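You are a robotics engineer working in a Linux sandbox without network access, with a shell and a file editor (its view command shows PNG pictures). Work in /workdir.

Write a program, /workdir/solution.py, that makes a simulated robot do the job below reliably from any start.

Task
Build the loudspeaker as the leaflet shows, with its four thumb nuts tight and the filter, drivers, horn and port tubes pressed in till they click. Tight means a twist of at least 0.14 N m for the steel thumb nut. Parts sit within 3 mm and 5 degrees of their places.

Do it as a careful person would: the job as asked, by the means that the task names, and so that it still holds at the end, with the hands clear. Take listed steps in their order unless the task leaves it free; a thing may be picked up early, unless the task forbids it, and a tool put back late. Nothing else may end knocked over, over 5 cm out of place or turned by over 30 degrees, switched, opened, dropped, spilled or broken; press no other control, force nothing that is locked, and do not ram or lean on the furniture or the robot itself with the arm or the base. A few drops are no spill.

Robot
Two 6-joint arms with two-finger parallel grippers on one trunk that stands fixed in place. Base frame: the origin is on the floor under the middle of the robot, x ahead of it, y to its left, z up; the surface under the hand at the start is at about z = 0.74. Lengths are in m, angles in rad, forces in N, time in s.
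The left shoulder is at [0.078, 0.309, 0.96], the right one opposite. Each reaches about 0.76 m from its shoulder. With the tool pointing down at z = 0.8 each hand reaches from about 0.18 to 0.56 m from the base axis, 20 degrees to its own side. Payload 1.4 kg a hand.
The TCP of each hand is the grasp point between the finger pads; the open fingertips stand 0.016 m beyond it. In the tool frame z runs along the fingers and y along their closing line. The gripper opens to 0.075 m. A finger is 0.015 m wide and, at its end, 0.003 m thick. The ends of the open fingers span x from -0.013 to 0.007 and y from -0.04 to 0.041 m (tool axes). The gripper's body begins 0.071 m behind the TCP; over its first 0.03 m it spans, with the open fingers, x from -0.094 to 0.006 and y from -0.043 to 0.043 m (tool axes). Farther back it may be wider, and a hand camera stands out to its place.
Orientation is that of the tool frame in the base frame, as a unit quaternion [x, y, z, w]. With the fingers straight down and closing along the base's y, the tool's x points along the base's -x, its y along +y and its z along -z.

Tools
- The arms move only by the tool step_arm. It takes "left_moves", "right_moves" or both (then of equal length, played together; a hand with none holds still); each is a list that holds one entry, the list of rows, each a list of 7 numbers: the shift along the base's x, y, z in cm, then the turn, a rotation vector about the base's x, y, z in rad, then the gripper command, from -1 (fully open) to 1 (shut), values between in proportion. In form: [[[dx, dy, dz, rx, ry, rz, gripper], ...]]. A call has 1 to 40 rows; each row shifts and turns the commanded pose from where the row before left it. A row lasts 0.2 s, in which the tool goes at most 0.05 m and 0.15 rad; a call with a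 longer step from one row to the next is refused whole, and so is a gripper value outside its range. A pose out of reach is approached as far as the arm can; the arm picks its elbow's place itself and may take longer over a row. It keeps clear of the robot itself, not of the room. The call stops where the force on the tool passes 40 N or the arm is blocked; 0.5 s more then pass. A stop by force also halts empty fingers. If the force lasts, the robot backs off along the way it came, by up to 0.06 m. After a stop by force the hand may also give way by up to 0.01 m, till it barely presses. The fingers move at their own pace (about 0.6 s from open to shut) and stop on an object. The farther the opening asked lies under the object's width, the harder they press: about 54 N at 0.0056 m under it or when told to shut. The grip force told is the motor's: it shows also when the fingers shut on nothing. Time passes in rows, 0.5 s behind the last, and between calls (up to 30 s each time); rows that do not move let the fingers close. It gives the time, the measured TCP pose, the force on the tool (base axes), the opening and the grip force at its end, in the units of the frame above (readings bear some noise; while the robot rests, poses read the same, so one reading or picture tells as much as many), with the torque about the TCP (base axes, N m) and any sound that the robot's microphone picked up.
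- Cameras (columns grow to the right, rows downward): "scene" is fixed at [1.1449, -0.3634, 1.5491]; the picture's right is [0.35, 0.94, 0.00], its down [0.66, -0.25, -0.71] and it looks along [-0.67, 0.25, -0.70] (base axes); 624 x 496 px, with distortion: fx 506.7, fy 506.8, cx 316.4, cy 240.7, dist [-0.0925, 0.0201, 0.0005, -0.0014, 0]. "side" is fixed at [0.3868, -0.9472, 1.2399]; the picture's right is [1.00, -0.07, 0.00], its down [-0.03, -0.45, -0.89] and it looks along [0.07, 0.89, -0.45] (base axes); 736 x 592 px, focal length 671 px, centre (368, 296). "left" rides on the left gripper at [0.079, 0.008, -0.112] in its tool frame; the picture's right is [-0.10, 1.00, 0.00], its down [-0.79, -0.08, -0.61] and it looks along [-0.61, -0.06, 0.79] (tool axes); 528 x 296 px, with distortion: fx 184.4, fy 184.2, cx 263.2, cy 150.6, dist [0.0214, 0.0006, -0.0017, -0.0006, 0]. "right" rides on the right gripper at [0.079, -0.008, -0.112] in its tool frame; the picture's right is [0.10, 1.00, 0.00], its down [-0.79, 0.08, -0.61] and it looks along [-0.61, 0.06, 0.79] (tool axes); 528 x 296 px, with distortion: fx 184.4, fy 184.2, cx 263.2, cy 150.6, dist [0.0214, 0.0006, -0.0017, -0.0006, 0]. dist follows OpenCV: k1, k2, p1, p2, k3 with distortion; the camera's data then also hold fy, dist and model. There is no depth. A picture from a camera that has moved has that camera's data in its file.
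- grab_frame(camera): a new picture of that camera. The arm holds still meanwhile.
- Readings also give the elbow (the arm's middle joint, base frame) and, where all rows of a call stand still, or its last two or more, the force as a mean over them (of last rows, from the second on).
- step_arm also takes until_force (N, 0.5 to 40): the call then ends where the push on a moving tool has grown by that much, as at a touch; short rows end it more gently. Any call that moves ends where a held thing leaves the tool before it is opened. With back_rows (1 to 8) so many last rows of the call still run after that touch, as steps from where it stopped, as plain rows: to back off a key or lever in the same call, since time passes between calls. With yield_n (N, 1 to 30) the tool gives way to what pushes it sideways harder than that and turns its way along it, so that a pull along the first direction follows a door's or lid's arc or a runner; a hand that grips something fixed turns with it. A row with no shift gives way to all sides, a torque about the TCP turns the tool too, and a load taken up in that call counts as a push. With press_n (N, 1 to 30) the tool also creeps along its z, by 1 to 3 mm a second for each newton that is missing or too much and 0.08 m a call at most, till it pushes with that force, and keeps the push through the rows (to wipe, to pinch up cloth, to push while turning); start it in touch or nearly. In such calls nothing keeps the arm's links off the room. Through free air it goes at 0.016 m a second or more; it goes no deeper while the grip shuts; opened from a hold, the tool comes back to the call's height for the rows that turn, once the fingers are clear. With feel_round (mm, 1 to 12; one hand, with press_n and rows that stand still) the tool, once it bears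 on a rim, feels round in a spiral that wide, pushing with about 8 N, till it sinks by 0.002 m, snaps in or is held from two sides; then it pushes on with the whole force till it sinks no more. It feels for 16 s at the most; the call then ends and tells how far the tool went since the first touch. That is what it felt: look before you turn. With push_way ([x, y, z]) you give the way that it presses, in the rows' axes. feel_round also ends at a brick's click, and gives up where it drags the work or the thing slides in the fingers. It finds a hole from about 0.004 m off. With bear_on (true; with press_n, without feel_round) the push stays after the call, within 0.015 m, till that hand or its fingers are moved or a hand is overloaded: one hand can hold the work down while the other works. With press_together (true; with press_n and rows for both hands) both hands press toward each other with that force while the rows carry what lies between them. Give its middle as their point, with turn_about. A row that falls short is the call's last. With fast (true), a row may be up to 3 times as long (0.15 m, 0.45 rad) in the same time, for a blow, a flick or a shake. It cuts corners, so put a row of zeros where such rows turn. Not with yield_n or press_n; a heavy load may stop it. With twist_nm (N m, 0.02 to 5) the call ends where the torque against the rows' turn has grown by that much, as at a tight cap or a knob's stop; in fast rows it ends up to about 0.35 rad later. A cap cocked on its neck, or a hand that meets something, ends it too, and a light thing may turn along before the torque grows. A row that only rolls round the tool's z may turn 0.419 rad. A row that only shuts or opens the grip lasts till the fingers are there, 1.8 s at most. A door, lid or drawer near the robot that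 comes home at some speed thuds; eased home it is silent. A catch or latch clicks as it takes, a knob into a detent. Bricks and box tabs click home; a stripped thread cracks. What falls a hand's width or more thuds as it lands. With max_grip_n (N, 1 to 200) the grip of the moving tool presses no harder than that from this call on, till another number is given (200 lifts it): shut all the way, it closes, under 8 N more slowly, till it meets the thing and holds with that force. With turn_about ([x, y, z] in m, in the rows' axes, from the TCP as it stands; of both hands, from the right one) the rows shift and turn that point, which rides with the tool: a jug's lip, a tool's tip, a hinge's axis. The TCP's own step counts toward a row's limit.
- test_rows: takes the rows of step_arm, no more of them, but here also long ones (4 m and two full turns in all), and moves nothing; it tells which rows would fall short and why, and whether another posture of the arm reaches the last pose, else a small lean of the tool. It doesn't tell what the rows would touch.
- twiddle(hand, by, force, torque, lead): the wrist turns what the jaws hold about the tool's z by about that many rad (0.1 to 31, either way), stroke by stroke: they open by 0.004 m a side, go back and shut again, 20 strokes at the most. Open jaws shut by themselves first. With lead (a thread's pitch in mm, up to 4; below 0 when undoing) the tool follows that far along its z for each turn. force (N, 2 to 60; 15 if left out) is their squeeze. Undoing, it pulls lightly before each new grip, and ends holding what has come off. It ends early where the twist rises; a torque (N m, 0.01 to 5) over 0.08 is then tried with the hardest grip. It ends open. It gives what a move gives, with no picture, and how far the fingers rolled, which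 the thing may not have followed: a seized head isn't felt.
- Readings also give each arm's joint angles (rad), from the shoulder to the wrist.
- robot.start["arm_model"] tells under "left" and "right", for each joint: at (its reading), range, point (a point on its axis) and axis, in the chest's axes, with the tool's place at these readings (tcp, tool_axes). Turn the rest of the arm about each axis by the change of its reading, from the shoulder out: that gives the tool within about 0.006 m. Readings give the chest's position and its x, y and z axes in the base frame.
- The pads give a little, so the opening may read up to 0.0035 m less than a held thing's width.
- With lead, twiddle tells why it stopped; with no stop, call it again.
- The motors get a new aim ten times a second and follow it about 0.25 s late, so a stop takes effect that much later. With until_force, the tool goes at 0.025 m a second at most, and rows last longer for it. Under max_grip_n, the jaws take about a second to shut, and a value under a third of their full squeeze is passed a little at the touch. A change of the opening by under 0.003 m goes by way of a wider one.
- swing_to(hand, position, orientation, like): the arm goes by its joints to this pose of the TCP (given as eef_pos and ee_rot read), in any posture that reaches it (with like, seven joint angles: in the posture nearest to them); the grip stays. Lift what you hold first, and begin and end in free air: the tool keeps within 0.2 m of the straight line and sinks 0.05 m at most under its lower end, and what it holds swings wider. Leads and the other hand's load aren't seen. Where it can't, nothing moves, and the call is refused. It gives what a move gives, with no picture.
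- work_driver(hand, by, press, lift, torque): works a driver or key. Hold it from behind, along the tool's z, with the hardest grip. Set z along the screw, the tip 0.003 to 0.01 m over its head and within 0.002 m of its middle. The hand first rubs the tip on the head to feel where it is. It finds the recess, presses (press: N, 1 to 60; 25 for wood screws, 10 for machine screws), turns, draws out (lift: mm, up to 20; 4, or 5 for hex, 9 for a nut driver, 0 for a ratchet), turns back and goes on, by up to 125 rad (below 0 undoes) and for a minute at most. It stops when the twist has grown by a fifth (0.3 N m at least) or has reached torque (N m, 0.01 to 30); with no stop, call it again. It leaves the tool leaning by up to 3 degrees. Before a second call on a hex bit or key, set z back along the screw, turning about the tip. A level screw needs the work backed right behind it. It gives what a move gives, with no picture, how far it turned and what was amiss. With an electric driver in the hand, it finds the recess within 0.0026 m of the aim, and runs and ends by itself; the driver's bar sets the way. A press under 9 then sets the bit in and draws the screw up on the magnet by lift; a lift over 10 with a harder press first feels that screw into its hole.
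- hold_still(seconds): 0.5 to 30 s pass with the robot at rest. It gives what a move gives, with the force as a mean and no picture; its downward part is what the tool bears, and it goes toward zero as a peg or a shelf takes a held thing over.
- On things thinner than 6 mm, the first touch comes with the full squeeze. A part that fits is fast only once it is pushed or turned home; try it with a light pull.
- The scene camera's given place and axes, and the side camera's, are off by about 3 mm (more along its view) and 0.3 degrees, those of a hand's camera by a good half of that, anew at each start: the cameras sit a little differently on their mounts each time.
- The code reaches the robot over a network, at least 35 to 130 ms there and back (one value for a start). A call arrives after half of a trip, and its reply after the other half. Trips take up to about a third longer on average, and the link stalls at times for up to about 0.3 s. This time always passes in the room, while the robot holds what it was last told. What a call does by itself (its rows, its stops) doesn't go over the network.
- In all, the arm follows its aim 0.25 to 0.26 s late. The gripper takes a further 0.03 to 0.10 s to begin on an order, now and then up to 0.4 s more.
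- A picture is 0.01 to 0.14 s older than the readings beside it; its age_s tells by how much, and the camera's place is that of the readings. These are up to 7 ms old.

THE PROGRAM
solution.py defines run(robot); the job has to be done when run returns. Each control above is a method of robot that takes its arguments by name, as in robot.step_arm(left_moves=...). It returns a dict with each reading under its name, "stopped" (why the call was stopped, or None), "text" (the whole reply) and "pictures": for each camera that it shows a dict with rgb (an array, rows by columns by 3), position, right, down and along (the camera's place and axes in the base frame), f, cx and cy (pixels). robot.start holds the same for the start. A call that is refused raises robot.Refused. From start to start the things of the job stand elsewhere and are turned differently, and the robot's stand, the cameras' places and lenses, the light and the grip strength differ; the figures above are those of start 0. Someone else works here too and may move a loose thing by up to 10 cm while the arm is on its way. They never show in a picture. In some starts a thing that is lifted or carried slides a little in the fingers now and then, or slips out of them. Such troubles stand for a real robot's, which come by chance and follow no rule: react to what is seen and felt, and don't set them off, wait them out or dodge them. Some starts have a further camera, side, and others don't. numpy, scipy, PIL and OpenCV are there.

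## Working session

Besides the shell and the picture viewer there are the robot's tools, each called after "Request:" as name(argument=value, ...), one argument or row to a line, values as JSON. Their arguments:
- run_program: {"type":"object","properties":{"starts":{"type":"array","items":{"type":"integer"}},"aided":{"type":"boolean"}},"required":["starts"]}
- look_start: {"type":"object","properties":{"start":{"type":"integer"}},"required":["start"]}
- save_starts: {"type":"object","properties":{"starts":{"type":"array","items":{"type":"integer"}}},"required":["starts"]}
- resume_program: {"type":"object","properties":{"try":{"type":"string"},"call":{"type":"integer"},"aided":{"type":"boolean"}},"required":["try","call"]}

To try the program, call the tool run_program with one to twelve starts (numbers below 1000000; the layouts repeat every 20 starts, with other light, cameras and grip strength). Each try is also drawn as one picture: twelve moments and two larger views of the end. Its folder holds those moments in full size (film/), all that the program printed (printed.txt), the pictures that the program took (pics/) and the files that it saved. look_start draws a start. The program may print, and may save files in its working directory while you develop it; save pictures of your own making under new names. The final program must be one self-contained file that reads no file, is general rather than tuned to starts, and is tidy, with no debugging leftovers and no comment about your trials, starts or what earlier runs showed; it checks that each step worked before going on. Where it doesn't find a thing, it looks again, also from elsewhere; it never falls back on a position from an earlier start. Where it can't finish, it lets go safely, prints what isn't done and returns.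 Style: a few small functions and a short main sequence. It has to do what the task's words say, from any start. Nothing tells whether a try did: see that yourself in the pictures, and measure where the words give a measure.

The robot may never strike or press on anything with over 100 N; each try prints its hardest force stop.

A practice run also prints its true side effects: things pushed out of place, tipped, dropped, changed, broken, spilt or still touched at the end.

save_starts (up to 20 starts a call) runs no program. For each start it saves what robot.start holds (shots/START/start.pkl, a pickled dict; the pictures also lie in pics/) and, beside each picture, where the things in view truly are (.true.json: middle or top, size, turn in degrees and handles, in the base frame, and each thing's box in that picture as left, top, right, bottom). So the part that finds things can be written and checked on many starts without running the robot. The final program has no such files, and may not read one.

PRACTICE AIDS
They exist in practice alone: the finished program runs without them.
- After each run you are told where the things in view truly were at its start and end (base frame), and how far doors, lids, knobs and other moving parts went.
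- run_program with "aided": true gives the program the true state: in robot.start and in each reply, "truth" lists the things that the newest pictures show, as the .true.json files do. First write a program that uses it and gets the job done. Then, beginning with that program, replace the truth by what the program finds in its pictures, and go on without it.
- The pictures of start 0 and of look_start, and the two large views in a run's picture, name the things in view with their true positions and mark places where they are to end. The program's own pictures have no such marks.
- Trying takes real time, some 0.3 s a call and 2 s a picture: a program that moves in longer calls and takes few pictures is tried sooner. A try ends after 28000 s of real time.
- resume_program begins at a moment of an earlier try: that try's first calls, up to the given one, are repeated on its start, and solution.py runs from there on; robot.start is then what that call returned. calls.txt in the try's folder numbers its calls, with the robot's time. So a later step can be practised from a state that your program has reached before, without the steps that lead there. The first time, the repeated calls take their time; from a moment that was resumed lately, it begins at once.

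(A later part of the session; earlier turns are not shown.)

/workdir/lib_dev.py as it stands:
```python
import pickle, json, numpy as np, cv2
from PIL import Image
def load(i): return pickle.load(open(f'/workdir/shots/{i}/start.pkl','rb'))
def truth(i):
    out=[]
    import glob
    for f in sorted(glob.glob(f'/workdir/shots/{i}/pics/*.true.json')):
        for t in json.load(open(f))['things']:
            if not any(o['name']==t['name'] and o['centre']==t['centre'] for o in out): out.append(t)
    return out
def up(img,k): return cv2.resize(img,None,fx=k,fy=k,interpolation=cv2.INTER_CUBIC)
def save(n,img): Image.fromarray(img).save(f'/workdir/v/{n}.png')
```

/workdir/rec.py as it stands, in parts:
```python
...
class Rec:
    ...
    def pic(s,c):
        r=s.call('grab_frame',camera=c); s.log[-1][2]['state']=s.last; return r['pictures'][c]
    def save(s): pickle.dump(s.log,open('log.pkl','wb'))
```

Request:
run_program(
  starts=[0,4,10,15],
)

```text
start 0: the program ran to its end; ended at 90 s after 96 calls; force stops 0; side effects: none; picture: runs/003_start0/film.png
truly, at the start (base frame, m): plywood speaker cabinet middle [0.557, -0.08, 0.787], turned -94.0 degrees; plywood brace middle [0.623, -0.405, 0.78], turned -90.0 degrees; felt pad middle [0.563, -0.368, 0.758], turned -90.0 degrees; plywood brace middle [0.67, -0.405, 0.78], turned -90.0 degrees; felt pad middle [0.487, -0.368, 0.758], turned -90.0 degrees; speaker baffle middle [0.396, -0.081, 0.768], turned -91.0 degrees; filter module middle [0.525, -0.469, 0.761], turned -90.0 degrees; steel thumb nut middle [0.419, -0.333, 0.754], turned -90.0 degrees; steel thumb nut middle [0.419, -0.381, 0.754], turned -90.0 degrees; steel thumb nut middle [0.419, -0.429, 0.754], turned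 -90.0 degrees; steel thumb nut middle [0.419, -0.477, 0.754], turned -90.0 degrees; cone driver middle [0.45, 0.205, 0.77], turned -90.0 degrees; cone driver middle [0.45, 0.295, 0.77], turned -90.0 degrees; cone driver middle [0.545, 0.205, 0.77], turned -90.0 degrees; cone driver middle [0.545, 0.295, 0.77], turned -90.0 degrees; treble horn middle [0.645, 0.25, 0.77], turned -90.0 degrees
truly, at the end (base frame, m): plywood speaker cabinet middle [0.557, -0.08, 0.787], turned -94.0 degrees; plywood brace middle [0.623, -0.405, 0.78], turned -90.0 degrees; felt pad middle [0.563, -0.368, 0.758], turned -90.0 degrees; plywood brace middle [0.67, -0.405, 0.78], turned -90.0 degrees; felt pad middle [0.487, -0.368, 0.758], turned -90.0 degrees; speaker baffle middle [0.396, -0.081, 0.768], turned -91.0 degrees; filter module middle [0.525, -0.469, 0.761], turned -90.0 degrees; steel thumb nut middle [0.419, -0.333, 0.754], turned -90.0 degrees; steel thumb nut middle [0.419, -0.381, 0.754], turned -90.0 degrees; steel thumb nut middle [0.419, -0.429, 0.754], turned -90.0 degrees; steel thumb nut middle [0.419, -0.477, 0.754], turned -90.0 degrees; cone driver middle [0.45, 0.205, 0.77], turned -90.0 degrees; cone driver middle [0.45, 0.295, 0.77], turned -90.0 degrees; cone driver middle [0.545, 0.205, 0.77], turned -90.0 degrees; cone driver middle [0.545, 0.295, 0.77], turned -90.0 degrees; treble horn middle [0.645, 0.25, 0.77], turned -90.0 degrees
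329   3.5386   0.4586] F [-4.7, -0.5, -1.7] real 1.4
view t=46.1 dp [ 1.4 -2.  -5. ] dq [-4.5477 16.0166 -9.171   0.4757 -0.6268  1.2131] F [-3.0, 0.6, -0.4] real 2.6
view t=48.7 dp [ 0.4 -2.  -2.3] dq [ -5.5872  -2.5475  13.4614 -13.5601  -1.4164  -8.7582] F [0.8, -0.5, -0.2] real 2.9
view t=50.0 dp [ 1.3 -3.8  3.1] dq [ -7.3874 -16.9251  14.9274  -7.7606   4.032   -7.8465] F [3.4, 2.7, 0.7] real 1.2
view t=52.0 dp [ 1.  -1.2 -3.4] dq [-2.4626  9.8444 -1.2269 -7.0115  2.6922 -1.0451] F [2.2, 1.1, 0.5] real 2.1
view t=54.0 dp [-2.3 -3.  -1. ] dq [ -8.5117  -7.7417  16.4588 -12.7897  -3.1545 -16.5567] F [-2.4, 0.1, 0.1] real 2.2
view t=55.5 dp [-4.2 -2.9  0.2] dq [ -7.6367 -10.3334  16.1527  -2.2216   1.3023  -6.7185] F [-3.6, 0.6, -0.6] real 1.5
view t=56.9 dp [-3.  -0.7  1.4] dq [ 0.1921 -7.1361  6.0364  8.1998  5.7321  0.098 ] F [-2.1, 1.1, 1.0] real 1.2
view t=59.9 dp [-0.7  0.3  1.3] dq [  0.55   -18.4452  31.1593 -17.7945  -0.1448  -8.295 ] F [-5.5, 0.7, -0.8] real 3.0
view t=65.0 dp [-0.5 -0.8 -3.1] dq [ -2.9448  -2.793   15.4945 -12.4453  -1.0198  -3.007 ] F [-5.3, 0.2, -2.1] real 3.7
view t=68.0 dp [ 1.1 -2.6 -2.2] dq [ -6.8367   7.4563  -3.1489  -4.0586  -1.5905 -10.066 ] F [5.5, -0.9, 1.6] real 2.7
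view t=70.7 dp [-3.4  2.4 -1.6] dq [ -7.2581  -8.2169  16.5126  -4.1838  -8.7762 -11.2879] F [-3.3, 0.9, -1.1] real 2.5
view t=72.1 dp [-3.5  0.1  0.2] dq [ 0.1214 -5.6554  6.1564  8.9696 -3.1352  2.0539] F [-4.1, -0.9, -0.5] real 1.3
view t=73.6 dp [ 0.2 -2.7  2.6] dq [ 4.0364 -2.5    -9.4087 11.1089 -1.7089  2.8879] F [1.8, -0.7, 1.1] real 1.3
view t=75.5 dp [ 4.   3.2 -0.3] dq [ -6.944   15.3165 -23.8346  12.9344   1.3845  -3.2504] F [5.9, -0.7, -0.8] real 2.0
view t=77.5 dp [-0.5  4.   0.5] dq [-5.736  -9.367  14.7281 -5.5587  8.0324  3.4733] F [-3.8, 2.2, -0.6] real 2.0
view t=79.0 dp [-4.   0.6 -0.8] dq [ 3.883  -3.9793 -0.4464 17.0376 -0.3932 -1.6722] F [-1.2, 0.8, -0.5] real 1.1
view t=80.6 dp [-6.4 -2.8 -6.1] dq [ 7.5404 -7.8286 23.3051  2.7958  0.2874  0.971 ] F [5.1, -1.3, 0.9] real 1.5
view t=81.8 dp [-5.5  0.1  0.4] dq [  3.1881 -24.0613  33.8431  -7.2382   6.899    1.3543] F [0.6, -0.1, 1.8] real 1.1
view t=84.7 dp [1.7 1.8 2.3] dq [-4.8349 -7.2786  0.817  -3.9665 -3.7236  0.5226] F [1.4, -0.5, 0.4] real 2.3
view t=87.1 dp [ 0.4  0.2 -2.1] dq [-3.4126  6.8582 -5.1518  0.0315 -6.9196 -6.9576] F [2.2, -0.7, 0.5] real 3.5
view t=89.6 dp [ 0.  -0.5 -5.2] dq [  3.0159   5.4513  13.753  -17.4153   7.2696   1.9698] F [-0.4, -0.1, -1.0] real 3.2

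start 4: the program ran to its end; ended at 91 s after 96 calls; force stops 0; side effects: none; picture: runs/003_start4/film.png
truly, at the start (base frame, m): plywood speaker cabinet middle [0.559, -0.07, 0.787], turned -85.0 degrees; plywood brace middle [0.623, -0.405, 0.78], turned -90.0 degrees; felt pad middle [0.563, -0.368, 0.758], turned -90.0 degrees; plywood brace middle [0.67, -0.405, 0.78], turned -90.0 degrees; felt pad middle [0.487, -0.368, 0.758], turned -90.0 degrees; speaker baffle middle [0.384, -0.089, 0.768], turned -89.0 degrees; filter module middle [0.525, -0.469, 0.761], turned -90.0 degrees; steel thumb nut middle [0.419, -0.333, 0.754], turned -90.0 degrees; steel thumb nut middle [0.419, -0.381, 0.754], turned -90.0 degrees; steel thumb nut middle [0.419, -0.429, 0.754], turned -90.0 degrees; steel thumb nut middle [0.419, -0.477, 0.754], turned -90.0 degrees; cone driver middle [0.45, 0.205, 0.77], turned -90.0 degrees; cone driver middle [0.45, 0.295, 0.77], turned -90.0 degrees; cone driver middle [0.545, 0.205, 0.77], turned -90.0 degrees; cone driver middle [0.545, 0.295, 0.77], turned -90.0 degrees; treble horn middle [0.645, 0.25, 0.77], turned -90.0 degrees
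truly, at the end (base frame, m): plywood speaker cabinet middle [0.559, -0.07, 0.787], turned -85.0 degrees; plywood brace middle [0.623, -0.405, 0.78], turned -90.0 degrees; felt pad middle [0.563, -0.368, 0.758], turned -90.0 degrees; plywood brace middle [0.67, -0.405, 0.78], turned -90.0 degrees; felt pad middle [0.487, -0.368, 0.758], turned -90.0 degrees; speaker baffle middle [0.384, -0.089, 0.768], turned -89.0 degrees; filter module middle [0.525, -0.469, 0.761], turned -90.0 degrees; steel thumb nut middle [0.419, -0.333, 0.754], turned -90.0 degrees; steel thumb nut middle [0.419, -0.381, 0.754], turned -90.0 degrees; steel thumb nut middle [0.419, -0.429, 0.754], turned -90.0 degrees; steel thumb nut middle [0.419, -0.477, 0.754], turned -90.0 degrees; cone driver middle [0.45, 0.205, 0.77], turned -90.0 degrees; cone driver middle [0.45, 0.295, 0.77], turned -90.0 degrees; cone driver middle [0.545, 0.205, 0.77], turned -90.0 degrees; cone driver middle [0.545, 0.295, 0.77], turned -90.0 degrees; treble horn middle [0.645, 0.25, 0.77], turned -90.0 degrees
47 -28.8147   3.6255   7.4965] F [-1.7, 0.1, -1.2] real 1.6
view t=46.3 dp [ 2.1 -1.6 -1.4] dq [-2.7863  8.3535 -7.3305 -2.6769  4.4267  8.1629] F [3.0, 0.7, 0.0] real 2.4
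view t=49.0 dp [ 0.9 -1.1  0.4] dq [-5.5346 -5.0966  6.0268 -6.5486 -5.2807 -3.5406] F [-2.8, -1.8, -1.4] real 2.9
view t=50.5 dp [ 1.2 -1.1  1.7] dq [-0.2997 -3.3422 -3.6526  2.2623  6.1574 -2.5895] F [0.3, 0.6, 0.6] real 1.3
view t=52.6 dp [-0.8 -0.6 -2.1] dq [-0.6163  2.4176  5.2414 -6.0438  1.7629  4.9835] F [-4.1, -0.7, -0.8] real 2.3
view t=54.8 dp [-1.  -1.4 -0.5] dq [ -5.903   -7.0432  12.7119 -12.732   -3.0977  -7.769 ] F [-4.2, 1.5, -0.6] real 2.2
view t=56.2 dp [-1.3 -2.2  1.8] dq [-3.9834 -3.7466 -3.466   7.828   3.3142 -4.8727] F [-1.2, -0.6, -0.2] real 1.3
view t=57.7 dp [-4.8 -3.1  0.3] dq [ -5.1202 -14.7493  24.7376  -3.8697   2.7186  -6.0023] F [-4.1, 2.0, -1.3] real 1.6
view t=60.8 dp [-1.3  1.9  0.5] dq [  3.3089 -24.8913  46.6631 -27.8557  -0.058   -3.3687] F [-5.0, 1.9, -0.8] real 3.0
view t=66.0 dp [ 0.4 -0.2  0.4] dq [-0.3947  1.3999 -8.2312  4.1574  1.0394  2.723 ] F [10.2, -2.6, 0.0] real 5.7
view t=69.1 dp [ 2.5  0.  -2.3] dq [-0.1838  9.8868 -3.6606 -6.9691 -3.5454 -5.2318] F [2.2, -1.8, 1.0] real 2.3
view t=71.8 dp [-1.8 -0.2  0.8] dq [ 0.1535 -6.8934  6.615   1.6352 -3.7174  3.0488] F [-8.3, 0.8, -1.7] real 2.2
view t=73.3 dp [-2.3 -2.   1.6] dq [ 3.4838 -8.4158  6.6528  4.4852 -0.0314  5.3195] F [-9.2, 0.8, -0.8] real 1.3
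view t=74.8 dp [-2.1  0.5  0. ] dq [-2.6236 -8.2458 12.2462 -2.5487 -6.5423  0.0774] F [-2.2, -0.7, 0.9] real 1.5
view t=76.7 dp [ 2.8  5.6 -3.2] dq [-12.4947  11.75    -3.9934  -9.0809  -3.4677 -12.9085] F [3.1, -1.0, -0.6] real 1.8
view t=78.8 dp [-1.1  3.1  1.7] dq [ -5.2802 -17.0821  26.2267 -14.1084  -2.8226   1.8167] F [-3.7, 1.2, -0.7] real 1.8
view t=80.3 dp [-3.7  1.9 -2.6] dq [-1.6227 -5.5346 11.781   7.6166 -5.1187  1.6251] F [1.3, -0.8, -0.2] real 1.5
view t=82.0 dp [-3.5  0.9 -5.9] dq [-0.0126 -1.6722 10.0683 13.124  -6.3896  1.124 ] F [-0.2, 0.2, -1.2] real 1.5
view t=83.3 dp [-4.2  2.2  2.1] dq [  0.5799 -23.1647  26.1754  -0.2427   7.1867   7.4365] F [-3.8, 0.1, -0.7] real 1.5
view t=86.2 dp [2.6 2.8 2.4] dq [-10.4232 -10.3545  10.0341 -10.9211  -9.7778  -5.1253] F [4.5, -1.1, 0.3] real 3.2
view t=88.7 dp [ 0.8  0.6 -1.5] dq [ -2.8476  11.6388 -11.6903  10.0614  -6.8505  -5.4557] F [2.3, -1.2, 0.1] real 2.6
view t=91.2 dp [ 0.3  1.6 -3.2] dq [ -2.548    4.686    8.682  -10.3424   2.2559  -2.6491] F [0.4, 0.3, -0.6] real 2.6

start 10: the program ran to its end; ended at 88 s after 96 calls; force stops 0; side effects: none; picture: runs/003_start10/film.png
truly, at the start (base frame, m): plywood speaker cabinet middle [0.562, -0.083, 0.787], turned -82.0 degrees; plywood brace middle [0.618, -0.405, 0.78], turned -91.0 degrees; felt pad middle [0.559, -0.367, 0.758], turned -91.0 degrees; plywood brace middle [0.665, -0.405, 0.78], turned -91.0 degrees; felt pad middle [0.483, -0.366, 0.758], turned -91.0 degrees; speaker baffle middle [0.383, -0.08, 0.768], turned -90.0 degrees; filter module middle [0.52, -0.468, 0.761], turned -91.0 degrees; steel thumb nut middle [0.415, -0.33, 0.754], turned -91.0 degrees; steel thumb nut middle [0.415, -0.378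, 0.754], turned -91.0 degrees; steel thumb nut middle [0.414, -0.426, 0.754], turned -91.0 degrees; steel thumb nut middle [0.414, -0.474, 0.754], turned -91.0 degrees; cone driver middle [0.467, 0.191, 0.77], turned -87.0 degrees; cone driver middle [0.463, 0.281, 0.77], turned -87.0 degrees; cone driver middle [0.562, 0.196, 0.77], turned -87.0 degrees; cone driver middle [0.558, 0.286, 0.77], turned -87.0 degrees; treble horn middle [0.66, 0.245, 0.77], turned -87.0 degrees
truly, at the end (base frame, m): plywood speaker cabinet middle [0.562, -0.083, 0.787], turned -82.0 degrees; plywood brace middle [0.618, -0.405, 0.78], turned -91.0 degrees; felt pad middle [0.559, -0.367, 0.758], turned -91.0 degrees; plywood brace middle [0.665, -0.405, 0.78], turned -91.0 degrees; felt pad middle [0.483, -0.366, 0.758], turned -91.0 degrees; speaker baffle middle [0.383, -0.08, 0.768], turned -90.0 degrees; filter module middle [0.52, -0.468, 0.761], turned -91.0 degrees; steel thumb nut middle [0.415, -0.33, 0.754], turned -91.0 degrees; steel thumb nut middle [0.415, -0.378, 0.754], turned -91.0 degrees; steel thumb nut middle [0.414, -0.426, 0.754], turned -91.0 degrees; steel thumb nut middle [0.414, -0.474, 0.754], turned -91.0 degrees; cone driver middle [0.467, 0.191, 0.77], turned -87.0 degrees; cone driver middle [0.463, 0.281, 0.77], turned -87.0 degrees; cone driver middle [0.562, 0.196, 0.77], turned -87.0 degrees; cone driver middle [0.558, 0.286, 0.77], turned -87.0 degrees; treble horn middle [0.66, 0.245, 0.77], turned -87.0 degrees
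.0599   5.5581   7.4455] F [-1.4, -0.2, -1.2] real 1.3
view t=45.1 dp [ 1.3 -0.9 -3.2] dq [-2.9131  8.7687 -1.421  -6.1048 -2.6124  2.0543] F [0.5, 0.4, -0.9] real 2.6
view t=47.7 dp [ 0.7 -0.7 -2. ] dq [-1.7648  4.4561  1.7284 -5.9722 -1.3738 -3.7346] F [-0.5, -1.0, 1.0] real 2.7
view t=48.9 dp [ 0.7 -0.4  4.4] dq [  0.4428 -11.8968   1.1913   2.8062   6.0765  -4.8146] F [-0.7, -1.9, 0.4] real 1.4
view t=50.9 dp [ 0.4  1.  -2.2] dq [ 1.2269 10.7408 -7.6256  1.3746  1.718   5.8512] F [2.1, 1.2, 0.8] real 2.4
view t=52.9 dp [-0.8  1.  -1.2] dq [  1.2111  -4.6389  11.6795 -10.2409   0.8829  -2.6306] F [-2.3, 1.4, -0.8] real 2.4
view t=54.3 dp [-3.1 -0.9  2. ] dq [-3.8913 -8.2587  4.3498  9.3875  0.3185 -0.7622] F [-3.7, 0.6, -0.4] real 1.6
view t=55.8 dp [-0.1 -1.5  3. ] dq [-2.0434 -2.0485 -6.8778  7.9105  0.7356  0.0824] F [6.9, -2.0, 0.4] real 1.8
view t=58.8 dp [-0.7  0.9  2. ] dq [  2.3449 -23.3573  34.2001 -21.0763  -0.1041  -1.3009] F [-5.4, 1.8, -2.6] real 3.1
view t=63.8 dp [-1.  -2.1 -2.3] dq [-3.4054  4.1072  1.9067 -1.8269  6.0243  9.7352] F [-8.0, 1.4, -1.5] real 4.1
view t=66.8 dp [ 0.7 -3.  -1.1] dq [-12.1134   3.3982  -0.7018  -2.5748 -10.562  -16.1364] F [1.8, -0.9, 0.7] real 2.4
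view t=69.4 dp [-4.3  0.5  0.1] dq [ -0.     -13.3967  17.1893   0.4528   0.233   -4.0074] F [-3.8, 0.9, -0.2] real 2.9
view t=70.8 dp [-3.2 -2.1  1.8] dq [  3.3407 -12.8604  14.0201  -0.5548  -5.0862   2.2742] F [-4.3, -0.5, 0.1] real 1.5
view t=72.2 dp [-2.7 -2.8  1.7] dq [ 4.2382 -5.6341 -1.4877 17.4564 -3.6026  2.0437] F [-2.4, 0.1, 0.5] real 1.3
view t=74.0 dp [ 0.2  0.2 -1.6] dq [  1.3471   2.2439   4.7791 -12.4661   3.469   -3.9668] F [4.9, 0.2, 0.0] real 1.6
view t=76.0 dp [-1.   2.4  0.2] dq [ -1.5679 -11.5232  19.5113  -9.0651   4.056    3.6448] F [-4.1, 1.8, -1.5] real 1.6
view t=77.5 dp [ 0.3  0.6 -1.6] dq [-1.9511  4.9921 -5.7533  4.5019 -3.312  -1.5438] F [2.5, -0.9, 1.2] real 1.6
view t=79.2 dp [-1.3  0.1 -2.9] dq [ 0.7218 -0.8881  6.1931  0.0929 -2.5718  1.0352] F [-10.4, 4.9, -2.2] real 1.9
view t=80.4 dp [-4.2  1.1  1. ] dq [  3.3221 -17.2777  22.0401   0.8983  12.0124   0.3673] F [-3.5, 0.9, -0.1] real 1.0
view t=83.2 dp [-1.5 -0.3  3.7] dq [  0.192  -16.4828  15.5502  -6.3833  -0.817    1.5777] F [-2.4, 1.2, -0.3] real 2.1
view t=85.7 dp [-0.7  0.9 -2.8] dq [-1.1806  4.9263  2.1224 -2.1711 -1.9495 -5.69  ] F [2.0, -1.1, 0.4] real 2.1
view t=88.0 dp [-1.4  1.5 -3.6] dq [ 0.3238  5.2265  7.3188 -3.6343  9.2245  2.3133] F [0.3, -0.6, -1.3] real 2.7

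start 15: the program ran to its end; ended at 96 s after 96 calls; force stops 0; side effects: none; picture: runs/003_start15/film.png
truly, at the start (base frame, m): plywood speaker cabinet middle [0.556, -0.077, 0.787], turned -83.0 degrees; plywood brace middle [0.623, -0.405, 0.78], turned -90.0 degrees; felt pad middle [0.563, -0.368, 0.758], turned -90.0 degrees; plywood brace middle [0.67, -0.405, 0.78], turned -90.0 degrees; felt pad middle [0.487, -0.368, 0.758], turned -90.0 degrees; speaker baffle middle [0.383, -0.08, 0.768], turned -90.0 degrees; filter module middle [0.525, -0.469, 0.761], turned -90.0 degrees; steel thumb nut middle [0.419, -0.333, 0.754], turned -90.0 degrees; steel thumb nut middle [0.419, -0.381, 0.754], turned -90.0 degrees; steel thumb nut middle [0.419, -0.429, 0.754], turned -90.0 degrees; steel thumb nut middle [0.419, -0.477, 0.754], turned -90.0 degrees; cone driver middle [0.45, 0.205, 0.77], turned -90.0 degrees; cone driver middle [0.45, 0.295, 0.77], turned -90.0 degrees; cone driver middle [0.545, 0.205, 0.77], turned -90.0 degrees; cone driver middle [0.545, 0.295, 0.77], turned -90.0 degrees; treble horn middle [0.645, 0.25, 0.77], turned -90.0 degrees
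truly, at the end (base frame, m): plywood speaker cabinet middle [0.556, -0.077, 0.787], turned -83.0 degrees; plywood brace middle [0.623, -0.405, 0.78], turned -90.0 degrees; felt pad middle [0.563, -0.368, 0.758], turned -90.0 degrees; plywood brace middle [0.67, -0.405, 0.78], turned -90.0 degrees; felt pad middle [0.487, -0.368, 0.758], turned -90.0 degrees; speaker baffle middle [0.383, -0.08, 0.768], turned -90.0 degrees; filter module middle [0.525, -0.469, 0.761], turned -90.0 degrees; steel thumb nut middle [0.419, -0.333, 0.754], turned -90.0 degrees; steel thumb nut middle [0.419, -0.381, 0.754], turned -90.0 degrees; steel thumb nut middle [0.419, -0.429, 0.754], turned -90.0 degrees; steel thumb nut middle [0.419, -0.477, 0.754], turned -90.0 degrees; cone driver middle [0.45, 0.205, 0.77], turned -90.0 degrees; cone driver middle [0.45, 0.295, 0.77], turned -90.0 degrees; cone driver middle [0.545, 0.205, 0.77], turned -90.0 degrees; cone driver middle [0.545, 0.295, 0.77], turned -90.0 degrees; treble horn middle [0.645, 0.25, 0.77], turned -90.0 degrees
-2.3] dq [ 0.1209  3.2237  1.5815 -3.1142  1.681   4.4632] F [5.5, 1.1, 0.4] real 2.0
view t=49.6 dp [ 1.5 -0.7 -3.5] dq [-0.7187  9.7693 -0.548  -7.8223  6.4513  8.0731] F [2.9, -1.0, -0.1] real 2.5
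view t=52.4 dp [-0.8 -0.2 -1.8] dq [-3.412  -0.4871  6.5031 -6.5881 -7.2086 -1.565 ] F [0.3, -0.4, -0.1] real 2.9
view t=53.7 dp [ 1.6 -2.   2.3] dq [-4.1763 -6.7618  0.8603  0.2162  4.2301 -6.6139] F [0.0, -0.8, 0.3] real 1.5
view t=55.9 dp [-1.3 -0.1 -2.4] dq [ 1.4836  1.7924  7.8952 -8.0367  2.8082  4.9298] F [5.4, 1.9, 0.3] real 2.2
view t=58.0 dp [-0.2  0.9 -0.3] dq [ 1.2048 -1.5862  4.2872 -3.7279 -3.0489  0.1889] F [-6.6, 1.7, 0.7] real 2.2
view t=59.6 dp [-3.5 -2.2  0. ] dq [-3.8736 -7.2802 13.3209 -1.3868  7.3638 -2.9157] F [-8.1, 1.2, -0.5] real 1.4
view t=61.2 dp [-3.1 -1.2  1.5] dq [-2.0082 -8.3123  8.8161  6.6531  2.7709 -0.0446] F [-3.9, 0.5, 0.0] real 1.4
view t=64.4 dp [-1.   1.1  1.2] dq [  2.4156 -18.328   29.4437 -16.1421  -0.9792   0.5941] F [-9.7, 2.3, -1.8] real 2.3
view t=69.5 dp [-0.6 -1.4 -1.4] dq [-2.3702 -2.5939  9.5368 -7.5436  4.0547  7.5888] F [-1.1, 0.0, -1.0] real 4.4
view t=72.7 dp [ 2.8 -0.5 -1.5] dq [ -3.0701  13.4479 -11.4085   0.256   -7.493   -5.2696] F [1.2, -0.1, 1.6] real 3.0
view t=75.5 dp [-1.8  1.1  1.1] dq [-4.0184 -2.9667  1.3781  7.039  -6.6395 -3.9521] F [-3.6, 1.1, -0.2] real 2.1
view t=77.0 dp [-3.  -3.1  1.3] dq [  5.3212 -11.4722  11.315    0.9669  -4.9665   3.332 ] F [-3.9, 0.8, -1.2] real 1.3
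view t=78.6 dp [-2.1 -2.7  2.5] dq [ 2.2175 -8.2422  2.7359 10.0454 -8.4935  2.1083] F [-8.2, 2.7, 1.2] real 1.6
view t=80.6 dp [ 2.9  2.5 -1.4] dq [ -5.6752   4.8458   0.5757 -13.6603   1.5876  -3.9112] F [4.0, 0.2, -1.4] real 2.3
view t=82.7 dp [0.6 2.5 3.3] dq [ -3.4426 -10.1238   6.8069  -1.5539   4.2468  -2.1728] F [-4.1, 1.7, 0.4] real 2.2
view t=84.3 dp [-0.8  1.5 -3.3] dq [-1.7833  0.4891  8.2367 -0.7737 -2.0701 -3.346 ] F [4.0, -3.1, 1.6] real 1.5
view t=86.1 dp [-2.8 -1.2 -7.3] dq [ 2.8269  5.426   4.3251  8.8583 -4.3567 -0.8243] F [3.7, -1.5, -1.1] real 1.5
view t=87.4 dp [-1.7  0.3  1.3] dq [ 2.4256 -7.03    4.2752  5.6191  7.2248  3.4915] F [-3.8, 1.0, -1.5] real 1.2
view t=90.4 dp [1.4 1.4 3. ] dq [ -6.5241 -11.0756   8.9612  -9.0382  -5.6359   0.9283] F [-1.1, 1.2, -0.4] real 3.2
view t=93.0 dp [ 0.1  1.1 -2.3] dq [-3.0054  6.4789 -1.7768  1.392  -4.7677 -3.4476] F [1.7, -0.4, -0.5] real 2.3
view t=95.5 dp [-0.3 -0.6 -3.3] dq [ 5.2533  4.6856  6.3591 -5.9269  5.3492  3.3147] F [0.7, -0.7, -1.9] real 2.7
```

```bash
cd /workdir; ls runs; cat runs/*_start0/printed.txt | tail -72 | cut -c1-170
```

```text
002_start0
003_start0
003_start10
003_start15
003_start4
chest position: [0.0001, -0.0, 0.9601]
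chest axes: [[1.0, 0.0, 0.0], [0.0, 1.0, 0.0], [0.0, 0.0, 1.0]]
PIC 0.8483870029449463 dict_keys(['stopped', 'text', 'taken', 'truth', 'pictures']) taken
PIC 1.2544469833374023 dict_keys(['stopped', 'text', 'taken', 'truth', 'pictures']) taken
PIC 1.163398265838623 dict_keys(['stopped', 'text', 'taken', 'truth', 'pictures']) taken
 t=3.0 dp [-4.  -1.   1.5] dq [ -2.315  -16.409   16.4716  -0.8183  -3.9107  -5.4198] F [-3.4, -0.9, -0.7] real 2.9
zero t=3.8 dp [-4.  -1.   1.6] dq [ -2.315  -16.409   16.4716  -0.8183  -3.9107  -5.4198] F [-3.3, -1.5, -0.9] real 0.8
zero t=4.5 dp [-3.9 -1.   1.6] dq [ -2.315  -16.409   16.4716  -0.8183  -3.9107  -5.4198] F [-2.6, -1.0, -1.1] real 0.6
zero t=5.3 dp [-3.9 -1.   1.6] dq [ -2.315  -16.409   16.4716  -0.8183  -3.9107  -5.4198] F [-2.6, -0.5, -0.8] real 0.7
ax0+1 t=6.1 dp [-2.9 -0.7  1.2] dq [ -1.9053 -13.6516  15.9707  -4.0594  -3.7714  -5.0342] F [-3.4, -0.4, -2.1] real 1.4
ax0+1 t=6.9 dp [-1.6 -0.4  1.8] dq [ -1.4984 -12.925   12.5516  -5.3516  -3.6331  -4.6512] F [-4.8, -0.7, -1.4] real 0.7
ax0+1 t=7.6 dp [-1.5 -0.4  2. ] dq [ -1.0943 -12.2304  14.2165  -6.696   -3.4957  -4.2709] F [-2.7, -0.9, -1.0] real 0.6
ax0+1 t=8.4 dp [-0.9 -0.4  1.2] dq [ -2.693  -10.5689  10.9675  -8.0935  -3.3592  -3.8932] F [-7.4, -1.6, -2.4] real 0.5
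ax0+1 t=9.2 dp [-0.5 -1.5  0.6] dq [-3.2945 -7.9417 10.8069 -8.5453 -3.2237 -3.5181] F [-2.6, -0.4, 1.3] real 0.6
ax0+1 t=9.9 dp [-0.2 -0.   0.8] dq [-1.8986 -7.3499  9.7369 -8.0526 -3.0891 -3.1456] F [-2.8, -0.8, -1.1] real 0.6
ax0-1 t=10.7 dp [ 1.1 -0.2  0.8] dq [-2.2945 -2.9417 -0.193  -6.5454 -3.2237 -3.5181] F [2.6, -0.5, 1.2] real 0.7
ax0-1 t=11.5 dp [ 0.8 -0.3 -1.4] dq [-2.6879  3.4477 -1.063  -3.0704 -3.3595 -3.8868] F [2.1, -0.2, 0.1] real 1.4
ax0-1 t=12.2 dp [ 0.5  0.3 -2.1] dq [-1.0906  4.8016  1.1588 -4.6617 -3.4909 -4.2696] F [8.4, 0.6, 1.9] real 0.7
ax0-1 t=13.0 dp [ 0.  -0.6 -2.9] dq [-3.4984  4.0749  2.5517 -3.3516 -3.6331 -4.6512] F [2.8, -0.2, 0.6] real 0.7
ax0-1 t=13.8 dp [ 0.2 -1.4 -2.7] dq [-3.9053  5.3484  1.9708 -4.0594 -3.7714 -5.0342] F [9.5, 1.9, 2.3] real 0.6
ax0-1 t=14.6 dp [ 0.  -1.1 -2.8] dq [-4.315   4.591   2.4718 -3.8184 -3.9107 -5.4198] F [3.1, 1.0, 0.4] real 0.7
ax1+1 t=15.3 dp [-0.1 -2.  -3. ] dq [-5.8002  3.8073  3.676  -4.3723 -5.0953 -8.7002] F [2.1, -0.2, 0.2] real 0.7
ax1+1 t=16.1 dp [ 0.  -2.1 -2.7] dq [-5.2824  3.0003  4.9165 -4.943  -4.2784 -8.9781] F [5.9, 0.7, 0.7] real 0.7
ax1+1 t=16.8 dp [-0.2 -2.4 -2.9] dq [-5.7616  2.1701  6.1935 -5.5305 -5.4601 -8.2534] F [0.5, -0.9, -0.3] real 1.4
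ax1+1 t=17.6 dp [-0.5 -1.6 -2.7] dq [-4.2377  3.3165  7.5068 -6.135  -4.6402 -8.5262] F [-0.9, 0.4, -0.6] real 0.6
ax1+1 t=18.4 dp [-0.6 -1.7 -2.9] dq [-3.7106  0.4396  8.8568 -6.7564 -3.8188 -7.7963] F [0.1, -0.8, 0.3] real 0.8
ax1+1 t=19.1 dp [-0.9 -1.4 -2.8] dq [-4.1803 -0.4606 10.2433 -7.3948 -3.9957 -6.0638] F [0.3, -0.2, -0.5] real 0.8
ax1-1 t=19.9 dp [-0.8 -0.4 -2.8] dq [-1.7106  0.4396  8.8568 -6.7564 -3.8188 -2.7963] F [-0.1, 0.1, -1.2] real 0.7
ax1-1 t=20.7 dp [-0.6 -0.2 -2.5] dq [-2.2377 -0.6835  9.5069 -8.135  -2.6402 -1.5262] F [4.3, 0.4, 0.6] real 0.6
ax1-1 t=21.4 dp [-0.5  0.8 -2.8] dq [ 1.2384  2.1701  8.1935 -7.5306 -1.4601  1.7466] F [2.1, 1.7, 0.5] real 0.6
ax1-1 t=22.2 dp [-0.5  1.1 -3.4] dq [ 1.7176  3.0003  8.9165 -8.943  -0.2784  2.0219] F [4.6, 1.4, 1.0] real 1.5
ax1-1 t=23.0 dp [-0.7  0.1 -3.3] dq [ 1.1998  1.8073 10.676  -8.3723  0.9047 -0.7002] F [2.1, 0.5, 0.6] real 0.8
ax1-1 t=23.8 dp [-0.7 -0.8 -3.4] dq [-0.315   2.591   9.4718 -7.8184  2.0893 -2.4198] F [1.2, 0.4, -0.3] real 0.8
ax2+1 t=24.5 dp [-0.7 -1.2 -4.9] dq [ -2.315    3.0372  14.7558 -13.5487   2.0893  -2.4198] F [0.5, 0.3, -0.3] real 0.8
ax2+1 t=25.3 dp [-0.8 -1.3 -5.8] dq [ -2.315    3.4483  15.0911 -13.2951   2.0893  -2.4198] F [-1.4, 0.3, -1.7] real 0.6
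ax2+1 t=26.1 dp [-1.3 -0.5 -6. ] dq [ -0.315    1.8242  18.478  -16.0578   2.0893  -2.4198] F [0.8, 0.4, -1.7] real 0.8
ax2+1 t=26.8 dp [-1.  -0.9 -5.6] dq [ -0.315    2.1644  16.9172 -12.8372   2.0893  -2.4198] F [0.4, 1.0, -0.8] real 0.9
ax2+1 t=27.6 dp [-0.8 -1.3 -5.9] dq [ -2.315    2.4688  17.4091 -15.6336   2.0893  -2.4198] F [-0.6, -0.3, -0.3] real 1.5
ax2+1 t=28.4 dp [-0.9 -0.6 -6.3] dq [ -0.315    2.7371  18.9544 -15.4471   2.0893  -2.4198] F [-0.3, -0.5, -1.3] real 0.9
ax2-1 t=29.1 dp [-0.8 -1.  -4.9] dq [ -0.315    2.4687  13.4092 -11.6336   2.0893  -2.4198] F [0.3, -0.3, -0.6] real 0.8
ax2-1 t=29.9 dp [-0.2 -1.  -3.3] dq [-2.315   2.1643  7.9174 -7.8373  2.0893 -2.4198] F [2.0, 0.4, 1.0] real 0.6
ax2-1 t=30.7 dp [-0.3 -1.  -2.6] dq [-0.3139  1.8629  6.4262 -5.0474  2.0941 -2.4156] F [3.7, 0.6, 1.2] real 0.8
ax2-1 t=31.4 dp [-0.1 -0.4 -1.2] dq [-0.3144  1.4507  1.0901 -1.2993  2.0912 -2.4181] F [2.5, 0.4, 1.1] real 0.9
ax2-1 t=32.2 dp [ 0.1 -0.3 -1.2] dq [-0.3145  1.0375  0.7584 -0.5545  2.0912 -2.4181] F [0.6, 0.3, 1.2] real 0.8
ax2-1 t=33.0 dp [-0.3 -0.8 -0.3] dq [-0.3145  0.5891 -0.5216  1.1739  2.0912 -2.4182] F [2.1, 0.3, 0.5] real 1.5
view t=35.2 dp [-2.1 -1.3 -0.1] dq [-1.3241 -8.4682 13.6072 -7.7048 -0.5526  4.8998] F [0.8, -0.1, -0.9] real 2.0
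view t=36.6 dp [-3.9  1.6 -0.7] dq [  3.4106 -10.9872  15.6633  -0.8472  -7.0802  -4.0402] F [-2.7, -0.6, -0.3] real 1.6
view t=38.2 dp [ 0.3 -1.  -4.8] dq [-3.1567  5.121   1.6145  2.1496 -6.9503 -4.2046] F [0.9, -0.7, -1.9] real 1.3
view t=40.3 dp [-1.  -2.4  0. ] dq [ -3.7834 -18.6467  34.1686 -23.583    0.8974  -0.6521] F [-4.6, -1.2, -0.9] real 1.3
view t=42.0 dp [ 1.3 -2.5  0.8] dq [-7.3139 -1.9307 -1.2142 -0.9181 -5.404  -8.7981] F [-10.0, -4.8, -1.9] real 1.7
view t=43.6 dp [-0.7 -2.2 -6.9] dq [ -2.8583   6.4744  14.8032 -13.6329   3.5386   0.4586] F [-4.7, -0.5, -1.7] real 1.4
view t=46.1 dp [ 1.4 -2.  -5. ] dq [-4.5477 16.0166 -9.171   0.4757 -0.6268  1.2131] F [-3.0, 0.6, -0.4] real 2.6
view t=48.7 dp [ 0.4 -2.  -2.3] dq [ -5.5872  -2.5475  13.4614 -13.5601  -1.4164  -8.7582] F [0.8, -0.5, -0.2] real 2.9
view t=50.0 dp [ 1.3 -3.8  3.1] dq [ -7.3874 -16.9251  14.9274  -7.7606   4.032   -7.8465] F [3.4, 2.7, 0.7] real 1.2
view t=52.0 dp [ 1.  -1.2 -3.4] dq [-2.4626  9.8444 -1.2269 -7.0115  2.6922 -1.0451] F [2.2, 1.1, 0.5] real 2.1
view t=54.0 dp [-2.3 -3.  -1. ] dq [ -8.5117  -7.7417  16.4588 -12.7897  -3.1545 -16.5567] F [-2.4, 0.1, 0.1] real 2.2
view t=55.5 dp [-4.2 -2.9  0.2] dq [ -7.6367 -10.3334  16.1527  -2.2216   1.3023  -6.7185] F [-3.6, 0.6, -0.6] real 1.5
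view t=56.9 dp [-3.  -0.7  1.4] dq [ 0.1921 -7.1361  6.0364  8.1998  5.7321  0.098 ] F [-2.1, 1.1, 1.0] real 1.2
view t=59.9 dp [-0.7  0.3  1.3] dq [  0.55   -18.4452  31.1593 -17.7945  -0.1448  -8.295 ] F [-5.5, 0.7, -0.8] real 3.0
view t=65.0 dp [-0.5 -0.8 -3.1] dq [ -2.9448  -2.793   15.4945 -12.4453  -1.0198  -3.007 ] F [-5.3, 0.2, -2.1] real 3.7
view t=68.0 dp [ 1.1 -2.6 -2.2] dq [ -6.8367   7.4563  -3.1489  -4.0586  -1.5905 -10.066 ] F [5.5, -0.9, 1.6] real 2.7
view t=70.7 dp [-3.4  2.4 -1.6] dq [ -7.2581  -8.2169  16.5126  -4.1838  -8.7762 -11.2879] F [-3.3, 0.9, -1.1] real 2.5
view t=72.1 dp [-3.5  0.1  0.2] dq [ 0.1214 -5.6554  6.1564  8.9696 -3.1352  2.0539] F [-4.1, -0.9, -0.5] real 1.3
view t=73.6 dp [ 0.2 -2.7  2.6] dq [ 4.0364 -2.5    -9.4087 11.1089 -1.7089  2.8879] F [1.8, -0.7, 1.1] real 1.3
view t=75.5 dp [ 4.   3.2 -0.3] dq [ -6.944   15.3165 -23.8346  12.9344   1.3845  -3.2504] F [5.9, -0.7, -0.8] real 2.0
view t=77.5 dp [-0.5  4.   0.5] dq [-5.736  -9.367  14.7281 -5.5587  8.0324  3.4733] F [-3.8, 2.2, -0.6] real 2.0
view t=79.0 dp [-4.   0.6 -0.8] dq [ 3.883  -3.9793 -0.4464 17.0376 -0.3932 -1.6722] F [-1.2, 0.8, -0.5] real 1.1
view t=80.6 dp [-6.4 -2.8 -6.1] dq [ 7.5404 -7.8286 23.3051  2.7958  0.2874  0.971 ] F [5.1, -1.3, 0.9] real 1.5
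view t=81.8 dp [-5.5  0.1  0.4] dq [  3.1881 -24.0613  33.8431  -7.2382   6.899    1.3543] F [0.6, -0.1, 1.8] real 1.1
view t=84.7 dp [1.7 1.8 2.3] dq [-4.8349 -7.2786  0.817  -3.9665 -3.7236  0.5226] F [1.4, -0.5, 0.4] real 2.3
view t=87.1 dp [ 0.4  0.2 -2.1] dq [-3.4126  6.8582 -5.1518  0.0315 -6.9196 -6.9576] F [2.2, -0.7, 0.5] real 3.5
view t=89.6 dp [ 0.  -0.5 -5.2] dq [  3.0159   5.4513  13.753  -17.4153   7.2696   1.9698] F [-0.4, -0.1, -1.0] real 3.2
```

```bash
cd /workdir; cat >> lib_dev.py <<'E'
def pics(run):
    L=pickle.load(open(f'/workdir/runs/{run}/log.pkl','rb'))
    return L[0][2],[(k['camera'],r['pictures'][k['camera']],r['state']) for n,k,r in L if n=='grab_frame']
def grid(ims,cols):
    ims=list(ims)
    H=max(i.shape[0] for i in ims); W=max(i.shape[1] for i in ims)
    ims=[np.pad(i,((0,H-i.shape[0]),(0,W-i.shape[1]),(0,0))) for i in ims]
    while len(ims)%cols: ims.append(ims[0]*0)
    return np.vstack([np.hstack(ims[j:j+cols]) for j in range(0,len(ims),cols)])
def lab(im,t):
    im=im.copy(); cv2.putText(im,str(t),(4,16),0,0.55,(255,255,0),1); return im
E
python3 -c "
from lib_dev import *
s,P=pics('003_start0')
save('a',grid([lab(p[1]['rgb'],i) for i,p in enumerate(P[:27])],4))
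"
```

```text
(no output)
```

View /workdir/v/a.png

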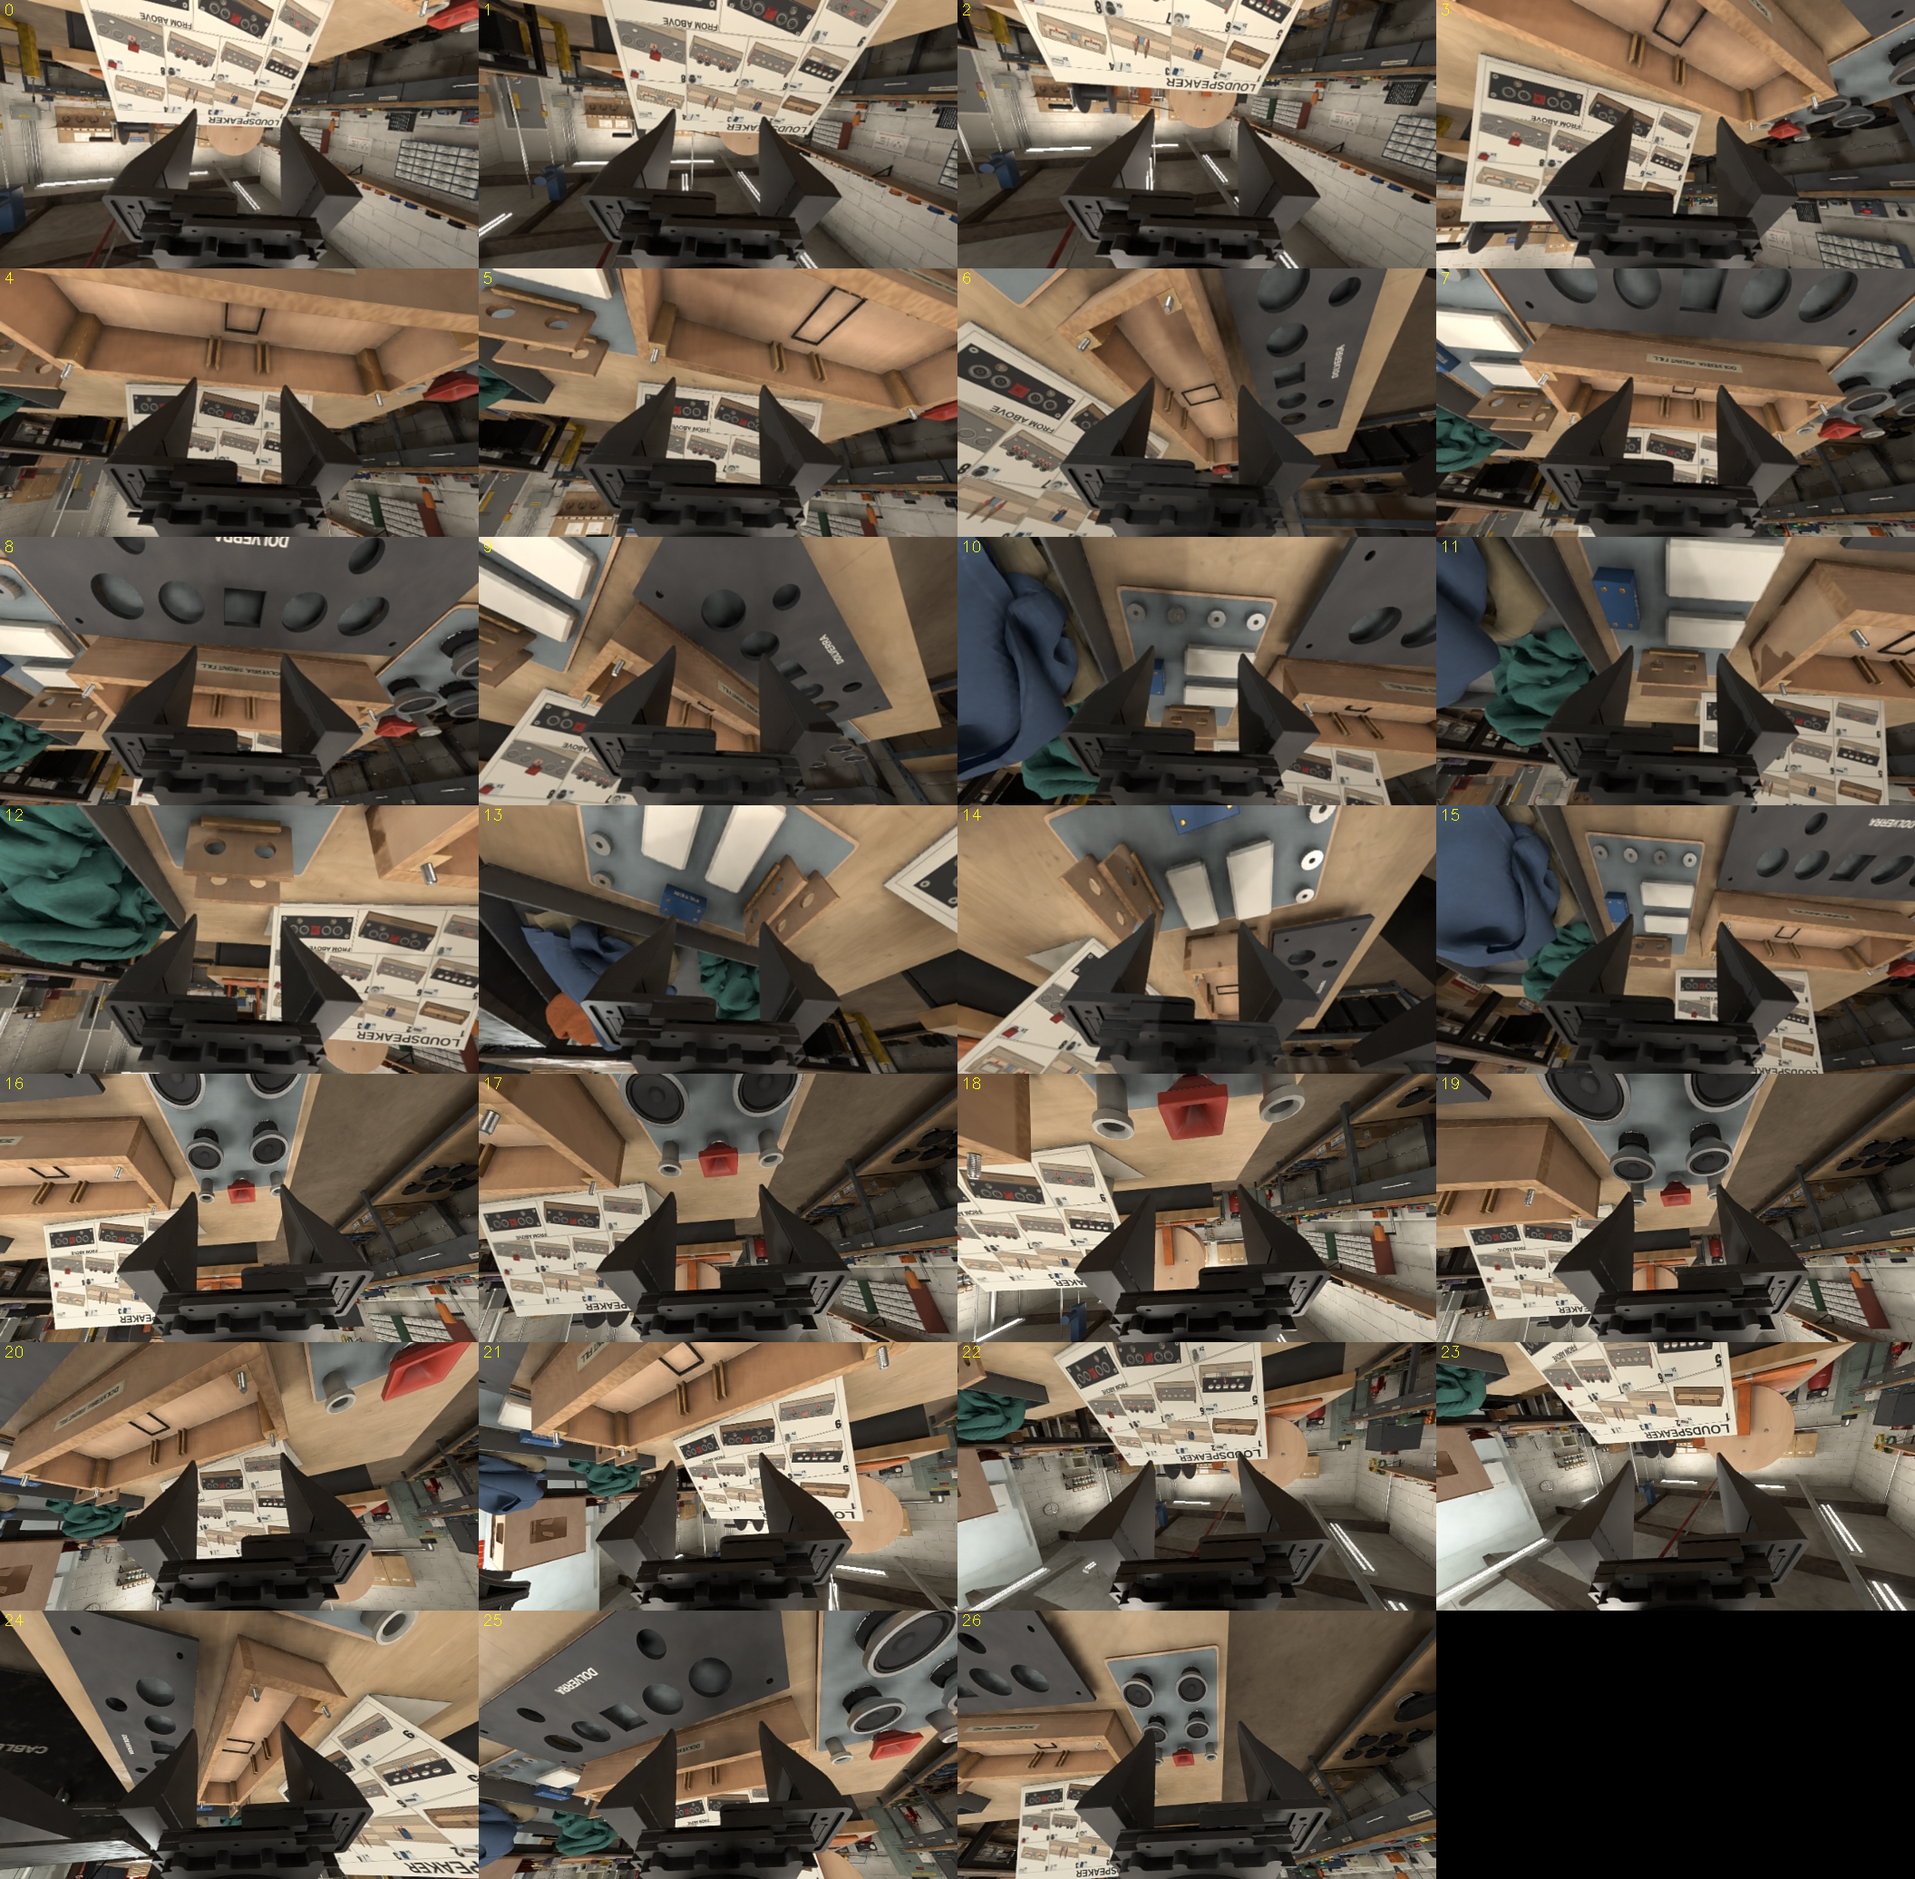

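```bash
cd /workdir; cat >> lib_dev.py <<'E'
def Kmat(p): return np.array([[p['f'],0,p['cx']],[0,p.get('fy',p['f']),p['cy']],[0,0,1]])
def undist(p):
    return cv2.undistort(p['rgb'],Kmat(p),np.array(p['dist'],float)) if 'dist' in p else p['rgb']
E
python3 -c "
from lib_dev import *
ims=[lab(load(i)['pictures']['side']['rgb'],i) for i in (9,12,3,19)]
save('a',grid(ims,2))
"
```

```text
(no output)
```

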